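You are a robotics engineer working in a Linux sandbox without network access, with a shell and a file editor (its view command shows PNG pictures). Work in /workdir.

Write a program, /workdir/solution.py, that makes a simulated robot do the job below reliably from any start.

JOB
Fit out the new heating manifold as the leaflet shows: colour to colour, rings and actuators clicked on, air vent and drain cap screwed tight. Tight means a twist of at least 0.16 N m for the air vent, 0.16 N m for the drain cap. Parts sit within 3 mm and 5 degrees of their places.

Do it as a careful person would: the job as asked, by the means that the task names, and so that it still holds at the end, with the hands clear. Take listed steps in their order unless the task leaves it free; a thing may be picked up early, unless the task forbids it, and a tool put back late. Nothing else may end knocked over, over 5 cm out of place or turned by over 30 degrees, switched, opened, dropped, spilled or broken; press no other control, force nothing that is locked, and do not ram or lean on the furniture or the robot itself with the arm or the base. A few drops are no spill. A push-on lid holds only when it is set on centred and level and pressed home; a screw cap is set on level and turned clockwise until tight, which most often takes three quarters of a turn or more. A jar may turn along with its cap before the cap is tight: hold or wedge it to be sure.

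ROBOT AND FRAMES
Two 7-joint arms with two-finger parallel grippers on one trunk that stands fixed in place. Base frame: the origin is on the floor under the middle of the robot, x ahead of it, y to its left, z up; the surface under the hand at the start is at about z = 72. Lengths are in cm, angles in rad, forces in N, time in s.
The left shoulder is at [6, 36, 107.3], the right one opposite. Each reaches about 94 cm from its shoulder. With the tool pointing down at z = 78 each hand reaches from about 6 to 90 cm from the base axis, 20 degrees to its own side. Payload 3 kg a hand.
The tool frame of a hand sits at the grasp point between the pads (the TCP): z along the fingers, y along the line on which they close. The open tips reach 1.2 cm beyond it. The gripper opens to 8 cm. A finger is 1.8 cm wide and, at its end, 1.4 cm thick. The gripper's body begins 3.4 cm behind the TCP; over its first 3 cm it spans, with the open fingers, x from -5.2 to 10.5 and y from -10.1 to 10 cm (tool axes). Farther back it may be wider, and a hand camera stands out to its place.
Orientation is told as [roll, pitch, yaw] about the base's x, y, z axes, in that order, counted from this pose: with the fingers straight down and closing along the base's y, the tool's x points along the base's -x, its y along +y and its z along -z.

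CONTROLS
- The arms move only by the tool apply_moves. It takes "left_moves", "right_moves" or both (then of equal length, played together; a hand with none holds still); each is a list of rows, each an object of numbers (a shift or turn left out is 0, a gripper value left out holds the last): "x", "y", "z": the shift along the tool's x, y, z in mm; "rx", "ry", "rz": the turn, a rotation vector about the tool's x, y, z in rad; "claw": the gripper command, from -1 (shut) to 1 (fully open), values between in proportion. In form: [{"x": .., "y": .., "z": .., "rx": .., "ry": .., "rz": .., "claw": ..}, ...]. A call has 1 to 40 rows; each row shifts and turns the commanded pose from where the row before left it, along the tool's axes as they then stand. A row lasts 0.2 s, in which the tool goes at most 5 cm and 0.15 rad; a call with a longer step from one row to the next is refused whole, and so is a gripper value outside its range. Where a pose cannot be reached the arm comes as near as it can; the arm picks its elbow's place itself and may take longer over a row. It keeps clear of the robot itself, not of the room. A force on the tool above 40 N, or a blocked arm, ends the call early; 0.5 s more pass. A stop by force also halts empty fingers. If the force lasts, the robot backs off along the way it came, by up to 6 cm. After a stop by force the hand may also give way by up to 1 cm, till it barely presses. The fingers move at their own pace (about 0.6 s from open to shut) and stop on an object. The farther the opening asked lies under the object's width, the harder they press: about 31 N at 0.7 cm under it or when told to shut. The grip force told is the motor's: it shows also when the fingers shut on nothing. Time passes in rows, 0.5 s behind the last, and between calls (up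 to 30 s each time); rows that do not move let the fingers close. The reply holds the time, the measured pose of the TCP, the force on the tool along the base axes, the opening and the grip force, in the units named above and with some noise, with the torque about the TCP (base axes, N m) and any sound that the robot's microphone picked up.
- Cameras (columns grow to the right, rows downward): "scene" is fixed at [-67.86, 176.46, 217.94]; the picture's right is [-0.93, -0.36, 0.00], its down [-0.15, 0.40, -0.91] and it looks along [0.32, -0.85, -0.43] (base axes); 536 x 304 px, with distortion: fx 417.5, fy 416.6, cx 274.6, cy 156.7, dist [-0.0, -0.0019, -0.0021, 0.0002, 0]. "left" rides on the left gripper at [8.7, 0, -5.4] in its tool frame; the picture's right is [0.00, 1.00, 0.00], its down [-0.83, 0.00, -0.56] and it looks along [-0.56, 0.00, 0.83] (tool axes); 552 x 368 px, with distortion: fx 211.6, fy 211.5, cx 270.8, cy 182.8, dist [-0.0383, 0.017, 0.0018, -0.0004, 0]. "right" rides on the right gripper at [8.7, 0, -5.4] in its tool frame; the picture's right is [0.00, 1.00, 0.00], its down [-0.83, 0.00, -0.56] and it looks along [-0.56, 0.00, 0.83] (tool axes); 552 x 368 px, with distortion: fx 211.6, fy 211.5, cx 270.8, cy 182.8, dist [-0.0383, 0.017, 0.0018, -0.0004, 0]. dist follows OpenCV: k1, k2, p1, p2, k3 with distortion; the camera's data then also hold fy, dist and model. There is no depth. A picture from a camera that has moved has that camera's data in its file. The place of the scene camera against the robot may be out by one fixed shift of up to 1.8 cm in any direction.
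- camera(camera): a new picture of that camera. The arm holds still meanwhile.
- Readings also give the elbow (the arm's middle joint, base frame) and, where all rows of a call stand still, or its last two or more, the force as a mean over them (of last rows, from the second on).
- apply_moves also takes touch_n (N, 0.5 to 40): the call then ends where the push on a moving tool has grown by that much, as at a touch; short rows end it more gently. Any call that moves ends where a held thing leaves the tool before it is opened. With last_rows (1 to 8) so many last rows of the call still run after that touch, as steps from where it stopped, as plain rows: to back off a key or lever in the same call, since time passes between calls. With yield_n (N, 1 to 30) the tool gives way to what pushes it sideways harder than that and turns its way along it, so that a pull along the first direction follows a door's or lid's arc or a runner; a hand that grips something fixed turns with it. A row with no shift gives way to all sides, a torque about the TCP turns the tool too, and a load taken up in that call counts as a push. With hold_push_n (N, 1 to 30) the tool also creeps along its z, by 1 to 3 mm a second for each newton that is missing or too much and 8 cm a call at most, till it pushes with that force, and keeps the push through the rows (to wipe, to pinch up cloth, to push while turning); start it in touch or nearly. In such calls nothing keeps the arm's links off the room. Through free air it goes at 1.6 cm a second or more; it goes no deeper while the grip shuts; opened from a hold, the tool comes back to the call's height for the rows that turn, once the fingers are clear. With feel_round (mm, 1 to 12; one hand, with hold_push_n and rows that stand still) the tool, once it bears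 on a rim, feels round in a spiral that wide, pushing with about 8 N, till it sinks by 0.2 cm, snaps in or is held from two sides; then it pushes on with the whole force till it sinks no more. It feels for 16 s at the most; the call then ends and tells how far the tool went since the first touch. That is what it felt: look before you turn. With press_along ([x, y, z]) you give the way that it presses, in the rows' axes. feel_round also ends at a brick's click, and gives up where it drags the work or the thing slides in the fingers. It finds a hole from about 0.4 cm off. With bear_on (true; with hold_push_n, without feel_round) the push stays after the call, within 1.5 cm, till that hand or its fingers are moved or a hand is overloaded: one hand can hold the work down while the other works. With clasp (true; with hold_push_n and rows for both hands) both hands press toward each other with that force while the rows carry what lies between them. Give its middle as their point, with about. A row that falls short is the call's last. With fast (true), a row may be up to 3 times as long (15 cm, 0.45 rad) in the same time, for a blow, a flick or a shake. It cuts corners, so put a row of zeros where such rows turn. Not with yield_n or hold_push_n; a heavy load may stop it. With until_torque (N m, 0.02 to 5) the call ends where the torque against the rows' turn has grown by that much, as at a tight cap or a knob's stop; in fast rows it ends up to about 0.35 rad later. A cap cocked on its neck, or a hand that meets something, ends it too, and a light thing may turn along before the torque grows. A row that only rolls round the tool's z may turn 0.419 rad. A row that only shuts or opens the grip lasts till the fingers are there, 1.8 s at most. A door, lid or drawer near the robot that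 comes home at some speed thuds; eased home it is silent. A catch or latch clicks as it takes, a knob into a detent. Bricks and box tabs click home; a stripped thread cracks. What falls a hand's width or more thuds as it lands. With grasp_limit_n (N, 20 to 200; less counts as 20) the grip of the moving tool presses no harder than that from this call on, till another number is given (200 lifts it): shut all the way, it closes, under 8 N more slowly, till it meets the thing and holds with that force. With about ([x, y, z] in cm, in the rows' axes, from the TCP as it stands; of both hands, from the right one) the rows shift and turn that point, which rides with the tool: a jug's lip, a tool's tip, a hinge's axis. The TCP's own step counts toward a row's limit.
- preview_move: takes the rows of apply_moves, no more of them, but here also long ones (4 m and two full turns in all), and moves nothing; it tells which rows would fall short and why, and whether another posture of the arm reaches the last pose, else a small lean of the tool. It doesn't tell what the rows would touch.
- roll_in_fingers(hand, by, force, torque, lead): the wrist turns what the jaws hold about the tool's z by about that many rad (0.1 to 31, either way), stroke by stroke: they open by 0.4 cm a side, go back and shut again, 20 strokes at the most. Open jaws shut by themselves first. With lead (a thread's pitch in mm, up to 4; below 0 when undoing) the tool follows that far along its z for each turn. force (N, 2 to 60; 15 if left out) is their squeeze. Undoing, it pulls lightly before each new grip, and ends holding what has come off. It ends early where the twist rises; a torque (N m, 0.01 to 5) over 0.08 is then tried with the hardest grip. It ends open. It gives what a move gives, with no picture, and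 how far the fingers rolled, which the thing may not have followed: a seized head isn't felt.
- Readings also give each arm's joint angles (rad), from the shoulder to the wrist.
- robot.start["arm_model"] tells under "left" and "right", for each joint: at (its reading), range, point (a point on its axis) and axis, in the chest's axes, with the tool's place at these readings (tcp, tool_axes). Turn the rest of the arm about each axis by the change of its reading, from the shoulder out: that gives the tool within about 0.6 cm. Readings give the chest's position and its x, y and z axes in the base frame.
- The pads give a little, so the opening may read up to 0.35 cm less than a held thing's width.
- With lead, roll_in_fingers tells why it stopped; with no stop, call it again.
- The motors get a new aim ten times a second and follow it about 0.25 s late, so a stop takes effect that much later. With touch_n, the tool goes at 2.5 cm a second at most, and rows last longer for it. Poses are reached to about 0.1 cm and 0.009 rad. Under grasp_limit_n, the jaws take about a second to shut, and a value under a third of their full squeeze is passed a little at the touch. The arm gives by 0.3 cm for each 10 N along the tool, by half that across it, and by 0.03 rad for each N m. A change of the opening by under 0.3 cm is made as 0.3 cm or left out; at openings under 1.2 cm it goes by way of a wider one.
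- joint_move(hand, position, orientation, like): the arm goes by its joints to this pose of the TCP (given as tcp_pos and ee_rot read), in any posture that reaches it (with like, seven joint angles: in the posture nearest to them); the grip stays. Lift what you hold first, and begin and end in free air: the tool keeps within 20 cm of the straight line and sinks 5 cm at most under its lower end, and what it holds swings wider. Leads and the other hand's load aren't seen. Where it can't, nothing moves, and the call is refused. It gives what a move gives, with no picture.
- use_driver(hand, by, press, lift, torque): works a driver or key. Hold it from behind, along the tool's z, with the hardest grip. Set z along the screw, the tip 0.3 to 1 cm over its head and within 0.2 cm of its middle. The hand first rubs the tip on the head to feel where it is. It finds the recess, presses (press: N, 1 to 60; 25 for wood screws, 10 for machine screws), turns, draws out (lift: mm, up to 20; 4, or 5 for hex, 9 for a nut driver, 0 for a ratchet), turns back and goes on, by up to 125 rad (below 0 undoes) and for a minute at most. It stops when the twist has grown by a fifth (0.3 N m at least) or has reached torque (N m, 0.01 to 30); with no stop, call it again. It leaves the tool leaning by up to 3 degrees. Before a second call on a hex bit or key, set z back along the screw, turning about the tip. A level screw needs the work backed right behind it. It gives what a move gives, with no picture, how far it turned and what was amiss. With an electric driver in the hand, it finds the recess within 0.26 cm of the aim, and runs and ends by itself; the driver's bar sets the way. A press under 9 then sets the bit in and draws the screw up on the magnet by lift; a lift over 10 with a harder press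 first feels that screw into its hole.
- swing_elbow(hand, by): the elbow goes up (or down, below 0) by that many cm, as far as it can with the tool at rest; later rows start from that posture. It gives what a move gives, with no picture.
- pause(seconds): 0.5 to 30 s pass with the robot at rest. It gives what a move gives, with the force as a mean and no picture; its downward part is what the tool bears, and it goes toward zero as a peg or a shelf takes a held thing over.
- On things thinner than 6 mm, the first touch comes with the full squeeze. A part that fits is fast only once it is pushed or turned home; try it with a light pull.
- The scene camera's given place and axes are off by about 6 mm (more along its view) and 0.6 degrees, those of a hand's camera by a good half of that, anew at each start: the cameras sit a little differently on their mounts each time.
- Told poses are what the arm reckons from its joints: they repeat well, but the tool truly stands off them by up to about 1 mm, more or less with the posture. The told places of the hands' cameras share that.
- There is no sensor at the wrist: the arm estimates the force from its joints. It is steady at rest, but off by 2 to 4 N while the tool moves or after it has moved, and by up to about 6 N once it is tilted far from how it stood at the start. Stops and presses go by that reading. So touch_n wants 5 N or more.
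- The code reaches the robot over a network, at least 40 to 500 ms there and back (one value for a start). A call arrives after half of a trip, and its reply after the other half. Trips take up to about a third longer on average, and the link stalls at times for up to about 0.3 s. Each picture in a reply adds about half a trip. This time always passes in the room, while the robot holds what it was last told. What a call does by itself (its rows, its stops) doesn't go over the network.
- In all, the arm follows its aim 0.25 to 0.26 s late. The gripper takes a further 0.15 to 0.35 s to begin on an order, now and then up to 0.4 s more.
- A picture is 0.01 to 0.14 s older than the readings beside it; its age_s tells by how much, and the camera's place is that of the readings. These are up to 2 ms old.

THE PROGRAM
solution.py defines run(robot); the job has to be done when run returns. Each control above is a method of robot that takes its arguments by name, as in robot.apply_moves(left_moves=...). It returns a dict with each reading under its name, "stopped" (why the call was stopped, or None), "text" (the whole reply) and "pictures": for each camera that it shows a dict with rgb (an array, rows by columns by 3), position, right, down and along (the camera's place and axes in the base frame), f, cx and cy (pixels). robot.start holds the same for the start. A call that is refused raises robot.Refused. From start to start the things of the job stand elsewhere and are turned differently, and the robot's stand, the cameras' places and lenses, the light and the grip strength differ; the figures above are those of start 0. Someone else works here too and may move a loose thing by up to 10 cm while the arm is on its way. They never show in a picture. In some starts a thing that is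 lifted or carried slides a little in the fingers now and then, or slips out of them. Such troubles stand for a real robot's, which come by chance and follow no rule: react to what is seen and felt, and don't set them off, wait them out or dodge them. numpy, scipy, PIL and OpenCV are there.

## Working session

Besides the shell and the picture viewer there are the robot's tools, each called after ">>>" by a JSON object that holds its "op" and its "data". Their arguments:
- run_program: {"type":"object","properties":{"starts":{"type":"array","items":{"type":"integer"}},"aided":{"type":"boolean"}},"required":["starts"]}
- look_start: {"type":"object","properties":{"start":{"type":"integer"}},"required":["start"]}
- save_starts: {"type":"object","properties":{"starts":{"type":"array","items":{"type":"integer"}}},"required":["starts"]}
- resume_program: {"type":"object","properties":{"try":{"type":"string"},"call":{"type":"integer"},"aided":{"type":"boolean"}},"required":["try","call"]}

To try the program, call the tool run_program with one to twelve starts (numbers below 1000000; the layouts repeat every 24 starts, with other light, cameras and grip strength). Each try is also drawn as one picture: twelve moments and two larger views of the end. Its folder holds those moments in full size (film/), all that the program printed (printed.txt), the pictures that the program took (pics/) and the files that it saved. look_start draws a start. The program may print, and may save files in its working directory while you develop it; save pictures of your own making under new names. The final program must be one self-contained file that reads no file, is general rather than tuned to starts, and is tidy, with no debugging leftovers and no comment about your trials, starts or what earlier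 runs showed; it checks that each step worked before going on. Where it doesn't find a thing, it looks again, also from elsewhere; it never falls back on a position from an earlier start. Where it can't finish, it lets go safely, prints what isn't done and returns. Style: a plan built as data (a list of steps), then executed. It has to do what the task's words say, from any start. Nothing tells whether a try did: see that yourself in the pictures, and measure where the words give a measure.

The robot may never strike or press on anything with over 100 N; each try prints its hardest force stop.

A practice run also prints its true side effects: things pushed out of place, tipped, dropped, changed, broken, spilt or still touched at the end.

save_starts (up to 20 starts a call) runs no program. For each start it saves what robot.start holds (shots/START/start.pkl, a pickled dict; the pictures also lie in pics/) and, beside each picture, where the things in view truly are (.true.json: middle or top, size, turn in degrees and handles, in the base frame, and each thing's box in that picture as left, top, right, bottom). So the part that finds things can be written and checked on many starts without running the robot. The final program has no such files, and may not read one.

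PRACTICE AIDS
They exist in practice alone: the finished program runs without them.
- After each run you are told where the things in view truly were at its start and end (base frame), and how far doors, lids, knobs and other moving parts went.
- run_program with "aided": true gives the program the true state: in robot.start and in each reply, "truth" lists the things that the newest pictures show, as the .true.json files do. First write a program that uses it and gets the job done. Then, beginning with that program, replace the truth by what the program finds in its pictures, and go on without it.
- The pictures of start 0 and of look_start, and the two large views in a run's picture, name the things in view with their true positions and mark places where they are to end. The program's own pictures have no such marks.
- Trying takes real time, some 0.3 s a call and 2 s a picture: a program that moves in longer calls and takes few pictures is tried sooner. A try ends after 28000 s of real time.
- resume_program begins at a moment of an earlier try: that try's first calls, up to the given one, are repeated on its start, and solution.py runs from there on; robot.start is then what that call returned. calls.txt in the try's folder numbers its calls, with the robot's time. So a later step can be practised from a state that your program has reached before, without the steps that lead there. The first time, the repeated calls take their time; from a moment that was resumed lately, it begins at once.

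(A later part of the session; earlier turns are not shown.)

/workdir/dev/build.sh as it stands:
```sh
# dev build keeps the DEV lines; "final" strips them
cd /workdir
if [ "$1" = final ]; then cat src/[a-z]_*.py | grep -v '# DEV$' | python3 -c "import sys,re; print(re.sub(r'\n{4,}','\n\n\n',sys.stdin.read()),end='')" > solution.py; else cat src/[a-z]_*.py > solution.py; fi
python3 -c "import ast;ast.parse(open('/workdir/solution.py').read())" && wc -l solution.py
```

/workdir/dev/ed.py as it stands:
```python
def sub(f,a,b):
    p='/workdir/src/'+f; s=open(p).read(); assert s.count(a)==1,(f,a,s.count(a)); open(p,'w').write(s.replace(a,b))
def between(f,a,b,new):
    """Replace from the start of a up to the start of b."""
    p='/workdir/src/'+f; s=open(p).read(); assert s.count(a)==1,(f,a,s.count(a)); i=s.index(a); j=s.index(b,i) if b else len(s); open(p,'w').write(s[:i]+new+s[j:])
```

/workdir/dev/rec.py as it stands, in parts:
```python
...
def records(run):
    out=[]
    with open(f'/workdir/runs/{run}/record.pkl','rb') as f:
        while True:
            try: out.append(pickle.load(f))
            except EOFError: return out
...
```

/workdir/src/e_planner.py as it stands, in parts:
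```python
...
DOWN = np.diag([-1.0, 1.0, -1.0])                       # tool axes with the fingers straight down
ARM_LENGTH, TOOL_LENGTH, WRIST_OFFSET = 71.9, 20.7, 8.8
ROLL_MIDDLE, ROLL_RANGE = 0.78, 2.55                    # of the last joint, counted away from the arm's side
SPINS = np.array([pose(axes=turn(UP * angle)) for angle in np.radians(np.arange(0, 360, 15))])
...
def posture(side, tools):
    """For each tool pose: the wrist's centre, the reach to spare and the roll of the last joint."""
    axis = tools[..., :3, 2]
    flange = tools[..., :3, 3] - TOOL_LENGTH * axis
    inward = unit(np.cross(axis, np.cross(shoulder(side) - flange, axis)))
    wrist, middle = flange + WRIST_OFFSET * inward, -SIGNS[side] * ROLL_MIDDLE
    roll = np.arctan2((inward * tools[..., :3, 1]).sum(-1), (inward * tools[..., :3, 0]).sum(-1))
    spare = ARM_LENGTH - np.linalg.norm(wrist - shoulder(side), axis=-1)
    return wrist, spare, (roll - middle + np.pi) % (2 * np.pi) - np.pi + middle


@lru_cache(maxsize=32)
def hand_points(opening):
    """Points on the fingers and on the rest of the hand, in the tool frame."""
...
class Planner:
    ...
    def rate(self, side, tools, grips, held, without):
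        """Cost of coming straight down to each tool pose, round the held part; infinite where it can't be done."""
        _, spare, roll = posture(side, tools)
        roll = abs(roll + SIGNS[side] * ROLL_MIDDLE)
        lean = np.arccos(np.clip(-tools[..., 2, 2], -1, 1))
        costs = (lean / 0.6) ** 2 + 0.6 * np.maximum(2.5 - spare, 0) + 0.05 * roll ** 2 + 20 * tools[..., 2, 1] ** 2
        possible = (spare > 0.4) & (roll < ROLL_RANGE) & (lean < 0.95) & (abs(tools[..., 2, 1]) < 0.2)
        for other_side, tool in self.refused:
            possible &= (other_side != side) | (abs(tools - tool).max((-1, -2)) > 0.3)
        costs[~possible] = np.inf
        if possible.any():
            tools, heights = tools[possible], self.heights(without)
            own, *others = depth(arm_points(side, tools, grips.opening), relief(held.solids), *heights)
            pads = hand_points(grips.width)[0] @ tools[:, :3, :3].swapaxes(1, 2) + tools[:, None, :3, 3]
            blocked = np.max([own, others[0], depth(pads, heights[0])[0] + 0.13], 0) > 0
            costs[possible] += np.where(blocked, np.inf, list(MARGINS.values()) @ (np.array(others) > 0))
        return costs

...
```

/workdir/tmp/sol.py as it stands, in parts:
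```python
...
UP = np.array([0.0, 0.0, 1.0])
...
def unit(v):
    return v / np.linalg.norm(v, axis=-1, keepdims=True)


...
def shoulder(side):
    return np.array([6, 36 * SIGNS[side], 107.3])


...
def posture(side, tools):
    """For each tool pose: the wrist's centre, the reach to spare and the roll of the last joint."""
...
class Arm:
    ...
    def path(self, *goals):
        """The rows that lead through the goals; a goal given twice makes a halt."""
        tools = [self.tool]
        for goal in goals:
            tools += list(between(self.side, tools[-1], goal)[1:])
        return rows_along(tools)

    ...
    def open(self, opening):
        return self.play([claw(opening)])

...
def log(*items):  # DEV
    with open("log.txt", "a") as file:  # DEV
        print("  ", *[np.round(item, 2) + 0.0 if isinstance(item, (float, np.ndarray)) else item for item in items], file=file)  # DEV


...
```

```bash
cd /workdir; grep -n 'posture(' src/*.py dev/*.py | cut -c1-150; cd dev; cat > t22.py <<'EOF'
from rec import *
import re
def bend(side,T):
    wrist=posture(side,T)[0]; v=wrist-shoulder(side); d=np.linalg.norm(v); h=unit(v*(1,1,0))
    pitch=math.asin(-v[2]/d)+math.acos(min(1,(d*d+39.28**2-32.66**2)/(2*d*39.28)))+0.212
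    fore=h*math.cos(pitch)-UP*math.sin(pitch); ax=T[:3,2]
    return math.atan2(-ax[2],ax@h)-pitch, math.acos(fore@ax)
for run in ['023_start7','023_start32','022_start7','022_start32','019_start27','019_start29','019_start30']:
    R=[r for r in records(run) if r['what'] in('pick','hold')]
    L=[l for l in open(f'/workdir/runs/{run}/log.txt') if re.match(r'\s+(pick|hold) ',l)]
    if len(R)!=len(L): print(run,len(R),len(L)); continue
    for r,l in zip(R,L):
        q=np.array(l[l.rfind('[')+1:l.rfind(']')].split(),float); b,a=bend(r['side'],r['tool'])
        if b<0.1 or q[5]<0.1: print(run,r['what'],r['kind'],'bend %.2f total %.2f'%(b,a),q)
EOF
python3 t22.py
```

```text
src/e_planner.py:28:def posture(side, tools):
src/e_planner.py:52:    wrist = posture(side, tools)[0]
src/e_planner.py:161:        _, spare, roll = posture(side, tools)
src/f_arm.py:15:        yaw += 2 * np.pi * round((bearing(side, tool[:3, 3]) + posture(side, tool)[2] - yaw) / (2 * np.pi))
dev/t18.py:9:    tools=(where@SPINS[:,None]@g.tools).reshape(-1,4,4); _,spare,roll=posture('left',tools); lean=np.arccos(np.clip(-tools[:,2,2],-1,1))
dev/t5.py:13:            line='%s %s %s c%.1f pick l%.0f sp%.1f place l%.0f sp%.1f roll %.1f w%.1f z%.1f'%(t.part.kind.name,t.side[0],'SEAT' if (t.way
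dev/t6.py:14:        _,sp,roll=posture('left',tools); ok=(sp>-.4)&(tools[:,2,2]<-.5)&(abs(tools[:,2,1])<.2)&(abs(roll+.78)<2.55); tools=tools[ok]
dev/t6.py:18:        for i in np.argsort(d.max(1))[:4]: print('   ',d[i].round(2),'lean %.0f'%np.degrees(np.arccos(-tools[i,2,2])),'roll %.1f'%posture
dev/t8.py:7:    _,spare,roll=posture('left',tools); lean=np.arccos(np.clip(-tools[:,2,2],-1,1))
023_start7 hold drain cap bend -0.48 total 0.64 [ 1.38  1.17 -0.83  1.95  0.26 -0.28 -2.24]
023_start7 pick drain cap bend -0.38 total 0.60 [ 0.53  0.69  0.04  1.78 -1.91  0.49 -0.84]
023_start7 hold drain cap bend -0.47 total 0.63 [ 1.38  1.17 -0.85  1.96  0.15 -0.28 -2.14]
023_start7 pick air vent bend 0.06 total 0.71 [ 0.49  0.66  0.01  1.9  -1.38  0.7  -0.87]
023_start7 hold air vent bend -0.51 total 0.55 [-0.49  1.07  0.79  1.78 -2.46  0.15  1.54]
023_start7 hold valve insert bend -0.02 total 0.02 [ 0.59  0.9   0.    1.73  0.   -0.02  0.  ]
023_start7 pick yellow actuator bend -0.08 total 0.56 [-1.    0.7   0.95  2.34  0.64  0.07 -1.81]
023_start7 hold blue actuator bend -0.03 total 0.55 [-0.36  0.85  0.75  1.83  0.65  0.17 -1.61]
023_start32 pick drain cap bend -0.32 total 0.38 [ 0.68  0.7  -0.42  2.19  0.17 -0.29  0.37]
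023_start32 hold drain cap bend -0.56 total 0.56 [ 0.8   1.07 -0.28  1.73 -0.2  -0.57 -2.75]
023_start32 pick drain cap bend -0.61 total 0.61 [ 1.38  0.82 -0.92  2.11  2.46  0.42 -1.87]
023_start32 hold drain cap bend -0.46 total 0.60 [ 1.49  1.6  -1.12  1.91  2.03  0.38 -3.48]
023_start32 pick drain cap bend -0.08 total 0.35 [ 0.88  1.12 -0.27  1.13 -1.12  0.19 -1.57]
023_start32 hold drain cap bend 0.02 total 0.02 [ 0.72  1.12  0.01  1.34 -0.13  0.02  0.1 ]
023_start32 pick drain cap bend -0.13 total 0.13 [ 0.47  1.14  0.25  1.22 -1.29  0.04 -2.12]
023_start32 pick drain cap bend -0.43 total 0.43 [ 0.18  0.6  -0.1   2.31 -0.14 -0.43  0.15]
023_start32 hold drain cap bend 0.07 total 0.67 [ 1.22  1.27 -0.66  1.2  -0.55  0.38 -1.47]
023_start32 pick air vent bend -0.88 total 0.88 [-0.67  0.69  0.83  2.22 -2.86  0.5  -0.76]
023_start32 pick air vent bend -0.66 total 0.66 [ 1.35  0.82 -0.98  2.21  2.5   0.46 -1.88]
023_start32 hold air vent bend -0.26 total 0.64 [ 1.5   1.44 -1.05  1.98  1.45  0.26 -2.88]
023_start32 hold locking ring bend 0.09 total 0.09 [ 0.47  0.84  0.03  1.82 -0.13  0.09  0.1 ]
023_start32 hold yellow actuator bend -0.48 total 0.51 [-0.34  0.86  0.28  2.03 -0.35 -0.45 -0.14]
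022_start7 pick locking ring bend -0.40 total 0.72 [ 0.77  0.65 -0.47  1.98 -1.72  0.4  -0.64]
022_start7 hold locking ring bend -0.37 total 0.37 [-0.18  0.88  0.46  1.76 -2.15  0.16  1.76]
022_start7 pick locking ring bend -0.23 total 0.23 [-0.41  0.9   0.51  1.7  -1.8   0.19 -1.74]
022_start7 hold locking ring bend -0.67 total 0.70 [-0.65  1.44  1.21  2.07 -2.65  1.01  1.63]
022_start7 pick air vent bend -0.34 total 0.34 [ 0.48  0.66 -0.06  2.16 -0.12 -0.34  0.13]
022_start7 hold air vent bend 0.02 total 0.85 [ 1.32  1.06 -0.81  1.83 -0.67  0.38 -1.05]
022_start32 pick locking ring bend -0.82 total 0.82 [ 1.52  1.15 -1.18  2.26  2.65  0.63 -1.64]
022_start32 pick locking ring bend -0.81 total 0.81 [-0.94  0.96  1.    2.13 -2.71  0.56 -1.17]
022_start32 pick drain cap bend -0.31 total 0.33 [ 0.32  0.7  -0.32  2.13 -0.12 -0.3   0.43]
022_start32 pick air vent bend -0.67 total 0.67 [-0.72  0.71  0.87  2.18 -2.57  0.37  2.07]
022_start32 hold air vent bend -0.26 total 0.63 [-0.2   0.74  0.55  2.   -1.87  0.83 -0.81]
022_start32 hold flow meter bend 0.08 total 0.21 [-0.2   0.66  0.4   2.12 -0.06  0.09 -0.62]
022_start32 pick flow meter bend 0.04 total 0.28 [-0.47  0.79  0.49  1.94  0.03  0.07 -0.77]
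022_start32 hold flow meter bend -0.36 total 0.41 [ 0.4   0.94  0.03  1.73 -0.88 -0.39  0.5 ]
019_start27 pick air vent bend -0.61 total 0.61 [ 0.18  0.81  0.45  1.71 -2.76  0.25 -0.71]
019_start27 pick flow meter bend 0.04 total 0.28 [-0.37  0.85  0.56  1.91 -0.43  0.09 -0.39]
019_start27 hold yellow actuator bend -0.67 total 0.69 [ 1.73  1.21 -1.13  2.03  2.54  0.38 -1.38]
019_start27 hold green actuator bend -0.03 total 0.41 [-0.15  1.04  0.74  1.64 -0.22  0.06 -0.73]
019_start27 pick blue actuator bend 0.01 total 0.71 [ 0.37  0.63 -0.23  1.98 -1.32  0.59 -0.84]
019_start27 hold blue actuator bend -0.05 total 0.46 [-0.27  1.01  0.79  1.74 -0.1   0.06 -0.9 ]
019_start29 pick valve insert bend -0.11 total 0.11 [ 0.47  0.62 -0.01  2.15 -0.15 -0.11  0.14]
019_start29 pick red actuator bend -0.44 total 0.44 [ 0.16  0.59 -0.09  2.34 -0.22 -0.45  0.17]
019_start29 pick yellow actuator bend 0.07 total 0.88 [ 1.26  0.82 -0.76  2.   -0.91  0.48 -0.9 ]
019_start29 hold blue actuator bend -0.75 total 0.76 [ 1.65  1.11 -1.14  2.15  2.63  0.49 -1.61]
019_start30 pick air vent bend -0.49 total 0.49 [ 1.15  1.1  -0.68  1.67 -0.58 -0.57 -2.11]
019_start30 hold valve insert bend -0.56 total 0.56 [ 0.52  0.66 -0.1   2.25 -0.18 -0.56  0.13]
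019_start30 hold valve insert bend -0.39 total 0.41 [ 0.66  0.77  0.12  1.96  0.64 -0.43 -0.52]
019_start30 hold red actuator bend -0.21 total 0.40 [-0.4   0.94  0.66  1.83 -0.9  -0.09  0.02]
019_start30 hold yellow actuator bend -0.30 total 0.35 [ 0.16  1.03  0.49  1.59 -0.01 -0.26 -0.53]
```

```bash
cd /workdir; python3 - <<'EOF'
import sys; sys.path.insert(0,'dev')
from ed import *
sub('e_planner.py','''ARM_LENGTH, TOOL_LENGTH, WRIST_OFFSET = 71.9, 20.7, 8.8
''','''UPPER_ARM, FOREARM, FOREARM_KINK, TOOL_LENGTH, WRIST_OFFSET = 32.65, 39.25, 0.21, 20.7, 8.8
''')
sub('e_planner.py','spare = ARM_LENGTH - np','spare = UPPER_ARM + FOREARM - np')
sub('e_planner.py','''@lru_cache(maxsize=32)
def hand_points''','''def overbend(side, wrists, tools):
    """How far the wrist has to bend back past its comfortable range, with the elbow up."""
    ahead = wrists - shoulder(side)
    span, level = np.linalg.norm(ahead, axis=-1), unit(ahead * (1, 1, 0))
    corner = np.arccos(np.minimum((span ** 2 + FOREARM ** 2 - UPPER_ARM ** 2) / (2 * span * FOREARM), 1))
    forearm_dip = corner + FOREARM_KINK - np.arcsin(ahead[..., 2] / span)
    return np.maximum(forearm_dip - np.arctan2(-tools[..., 2, 2], (tools[..., :3, 2] * level).sum(-1)) - 0.3, 0)


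@lru_cache(maxsize=32)
def hand_points''')
sub('e_planner.py','''        _, spare, roll = posture(side, tools)''','''        wrists, spare, roll = posture(side, tools)''')
sub('e_planner.py','''        costs = (lean / 0.6) ** 2 + 0.6 * np.maximum(2.5 - spare, 0) + 0.05 * roll ** 2 + 20 * tools[..., 2, 1] ** 2
''','''        costs = ((lean / 0.6) ** 2 + 20 * tools[..., 2, 1] ** 2 + 0.05 * roll ** 2
                 + 0.6 * np.maximum(2.5 - spare, 0) + 12 * overbend(side, wrists, tools))
''')
EOF
grep -n ARM_LENGTH src/*.py; bash dev/build.sh; cd dev; export OMP_NUM_THREADS=1; (timeout 560 python3 t5.py 0 25 2 3 4 5 6 7 8 9 > ../tmp/t5a.txt 2>&1 &) ; timeout 560 python3 t5.py 34 11 12 13 14 15 16 17 18 19 > ../tmp/t5b.txt 2>&1; cat ../tmp/t5a.txt ../tmp/t5b.txt
```

```text
1694 solution.py
0 transfers 27 48s
     air vent r to [67.  9.] t90 c9.6 pick l0 sp2.6 place l0 sp7.0 roll -0.0 w3.0 z3.4
     locking ring l to [92. 21.] t0 c10.0 pick l38 sp1.8 place l38 sp1.0 roll -2.8 w0.0 z1.7
25 transfers 25 50s
     air vent r to [67. 14.] t90 c10.9 pick l0 sp2.0 place l0 sp3.2 roll 1.6 w5.1 z2.5
     yellow actuator l to [66. -5.] t90 c6.9 pick l15 sp4.7 place l15 sp4.4 roll 0.0 w3.7 z3.1
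2 transfers 22 32s
3 transfers 22 34s
4 transfers 28 54s
     air vent r to [67. 14.] t90 c12.8 pick l23 sp9.5 place l8 sp3.1 roll -1.5 w5.1 z2.5
     valve insert l to [73. 30.] t80 c8.9 pick l25 sp0.4 place l25 sp5.2 roll -0.0 w1.9 z2.1
     red actuator r to [69.  1.] t90 c6.5 pick l6 sp4.3 place l8 sp13.6 roll 3.1 w3.7 z4.2
5 transfers 26 45s
     yellow actuator r to [ 70. -16.] t90 c5.8 pick l8 sp16.2 place l8 sp19.0 roll 3.1 w3.7 z4.2
     green actuator r to [ 70. -16.] t90 c6.1 pick l0 sp1.6 place l0 sp16.7 roll 0.0 w3.7 z4.1
6 transfers 25 42s
     air vent r to [ 76. -24.] t90 c19.1 pick l23 sp15.0 place l23 sp2.9 roll 3.1 w3.0 z2.4
     air vent r to [68. -4.] t90 c11.8 pick l23 sp2.9 place l23 sp4.3 roll -0.0 w3.0 z2.4
     red actuator r to [ 70. -11.] t90 c6.1 pick l8 sp4.7 place l8 sp17.4 roll 3.1 w3.7 z4.2
     yellow actuator r SEAT c5.5 pick l37 sp10.7 place l53 sp9.3 roll 1.0 w3.7 z3.5
7 transfers 25 49s
     air vent r to [69. 12.] t90 c10.7 pick l15 sp3.4 place l0 sp2.8 roll -1.6 w5.1 z2.5
     yellow actuator r SEAT c5.2 pick l45 sp28.1 place l45 sp13.3 roll 1.0 w3.7 z4.7
8 transfers 25 35s
     air vent r to [69.  9.] t90 c12.0 pick l8 sp4.5 place l7 sp4.6 roll 1.5 w5.1 z2.5
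9 transfers 27 39s
     air vent r to [ 66. -16.] t90 c14.3 pick l15 sp6.4 place l15 sp13.6 roll 0.0 w3.0 z2.6
     red actuator r to [ 70. -16.] t90 c6.2 pick l0 sp7.0 place l0 sp16.6 roll -0.0 w3.7 z4.1
     red thermometer l to [69.  4.] t90 c6.7 pick l0 sp9.5 place l0 sp11.4 roll -0.0 w3.5 z2.2
     red thermometer l SEAT c5.2 pick l37 sp19.2 place l53 sp8.3 roll -1.3 w3.5 z2.6
34 transfers 27 47s
     air vent r to [67. 14.] t90 c10.6 pick l8 sp2.6 place l8 sp3.0 roll 1.5 w5.1 z2.5
     valve insert l to [73. 30.] t80 c8.7 pick l25 sp0.9 place l25 sp5.1 roll -0.0 w1.9 z2.1
     red actuator r to [ 70. -16.] t90 c6.1 pick l8 sp3.7 place l8 sp19.0 roll 3.1 w3.7 z4.2
11 transfers 29 59s
     air vent r to [67. 14.] t90 c11.0 pick l0 sp1.8 place l0 sp3.2 roll -1.6 w5.1 z2.5
     valve insert l to [65.  7.] t90 c12.8 pick l30 sp0.8 place l0 sp15.5 roll -1.6 w3.1 z1.6
12 transfers 24 55s
     air vent r to [ 70. -19.] t90 c13.0 pick l0 sp4.2 place l0 sp16.0 roll 1.6 w5.1 z2.5
     air vent r SEAT c5.9 pick l30 sp23.5 place l30 sp0.4 roll 1.4 w3.0 z4.1
     green actuator r to [70. -5.] t90 c6.9 pick l0 sp0.7 place l0 sp12.3 roll 3.1 w3.7 z3.2
13 transfers 23 33s
     red actuator r to [ 70. -10.] t90 c6.0 pick l0 sp5.7 place l0 sp15.0 roll -0.0 w3.7 z4.1
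     yellow actuator l SEAT c5.5 pick l52 sp1.2 place l37 sp11.9 roll -1.2 w3.7 z4.5
14 transfers 24 34s
     red actuator r to [ 70. -16.] t90 c6.4 pick l15 sp9.3 place l15 sp11.3 roll -0.0 w3.7 z3.9
     blue actuator r SEAT c5.0 pick l37 sp13.8 place l53 sp15.1 roll 1.3 w3.7 z3.5
15 transfers 23 29s
     red thermometer l to [73. 35.] t90 c6.3 pick l0 sp6.6 place l0 sp15.0 roll -0.0 w3.5 z2.2
16 transfers 28 64s
     air vent r to [ 73. -34.] t90 c11.3 pick l0 sp6.3 place l0 sp15.2 roll 1.6 w5.1 z2.5
     valve insert l to [65.  8.] t90 c12.8 pick l38 sp0.7 place l8 sp16.0 roll 1.6 w3.1 z1.6
     red actuator r to [69.  1.] t90 c6.2 pick l0 sp6.4 place l0 sp11.1 roll -0.0 w3.7 z4.1
     yellow actuator r to [69. -9.] t90 c5.8 pick l8 sp18.3 place l8 sp12.9 roll 0.0 w3.7 z4.0
17 transfers 24 59s
     air vent r to [68. 11.] t90 c12.2 pick l8 sp13.2 place l37 sp2.5 roll 1.3 w5.1 z2.5
     red actuator r SEAT c5.6 pick l37 sp4.0 place l53 sp4.3 roll 1.8 w3.7 z4.4
18 transfers 26 39s
     air vent r to [ 72. -29.] t90 c11.3 pick l0 sp2.6 place l0 sp15.7 roll 1.6 w5.1 z2.5
     red actuator r to [ 70. -16.] t90 c6.0 pick l0 sp6.8 place l0 sp16.7 roll -0.0 w3.7 z4.1
     green actuator r to [ 70. -16.] t90 c6.0 pick l8 sp2.4 place l8 sp14.1 roll -0.0 w3.7 z4.0
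19 transfers 27 49s
     air vent r to [65. 14.] t90 c12.2 pick l8 sp3.1 place l8 sp5.0 roll 1.5 w5.1 z2.5
     green actuator r to [ 69. -10.] t90 c6.6 pick l0 sp0.8 place l0 sp15.6 roll -0.0 w3.7 z4.1
```

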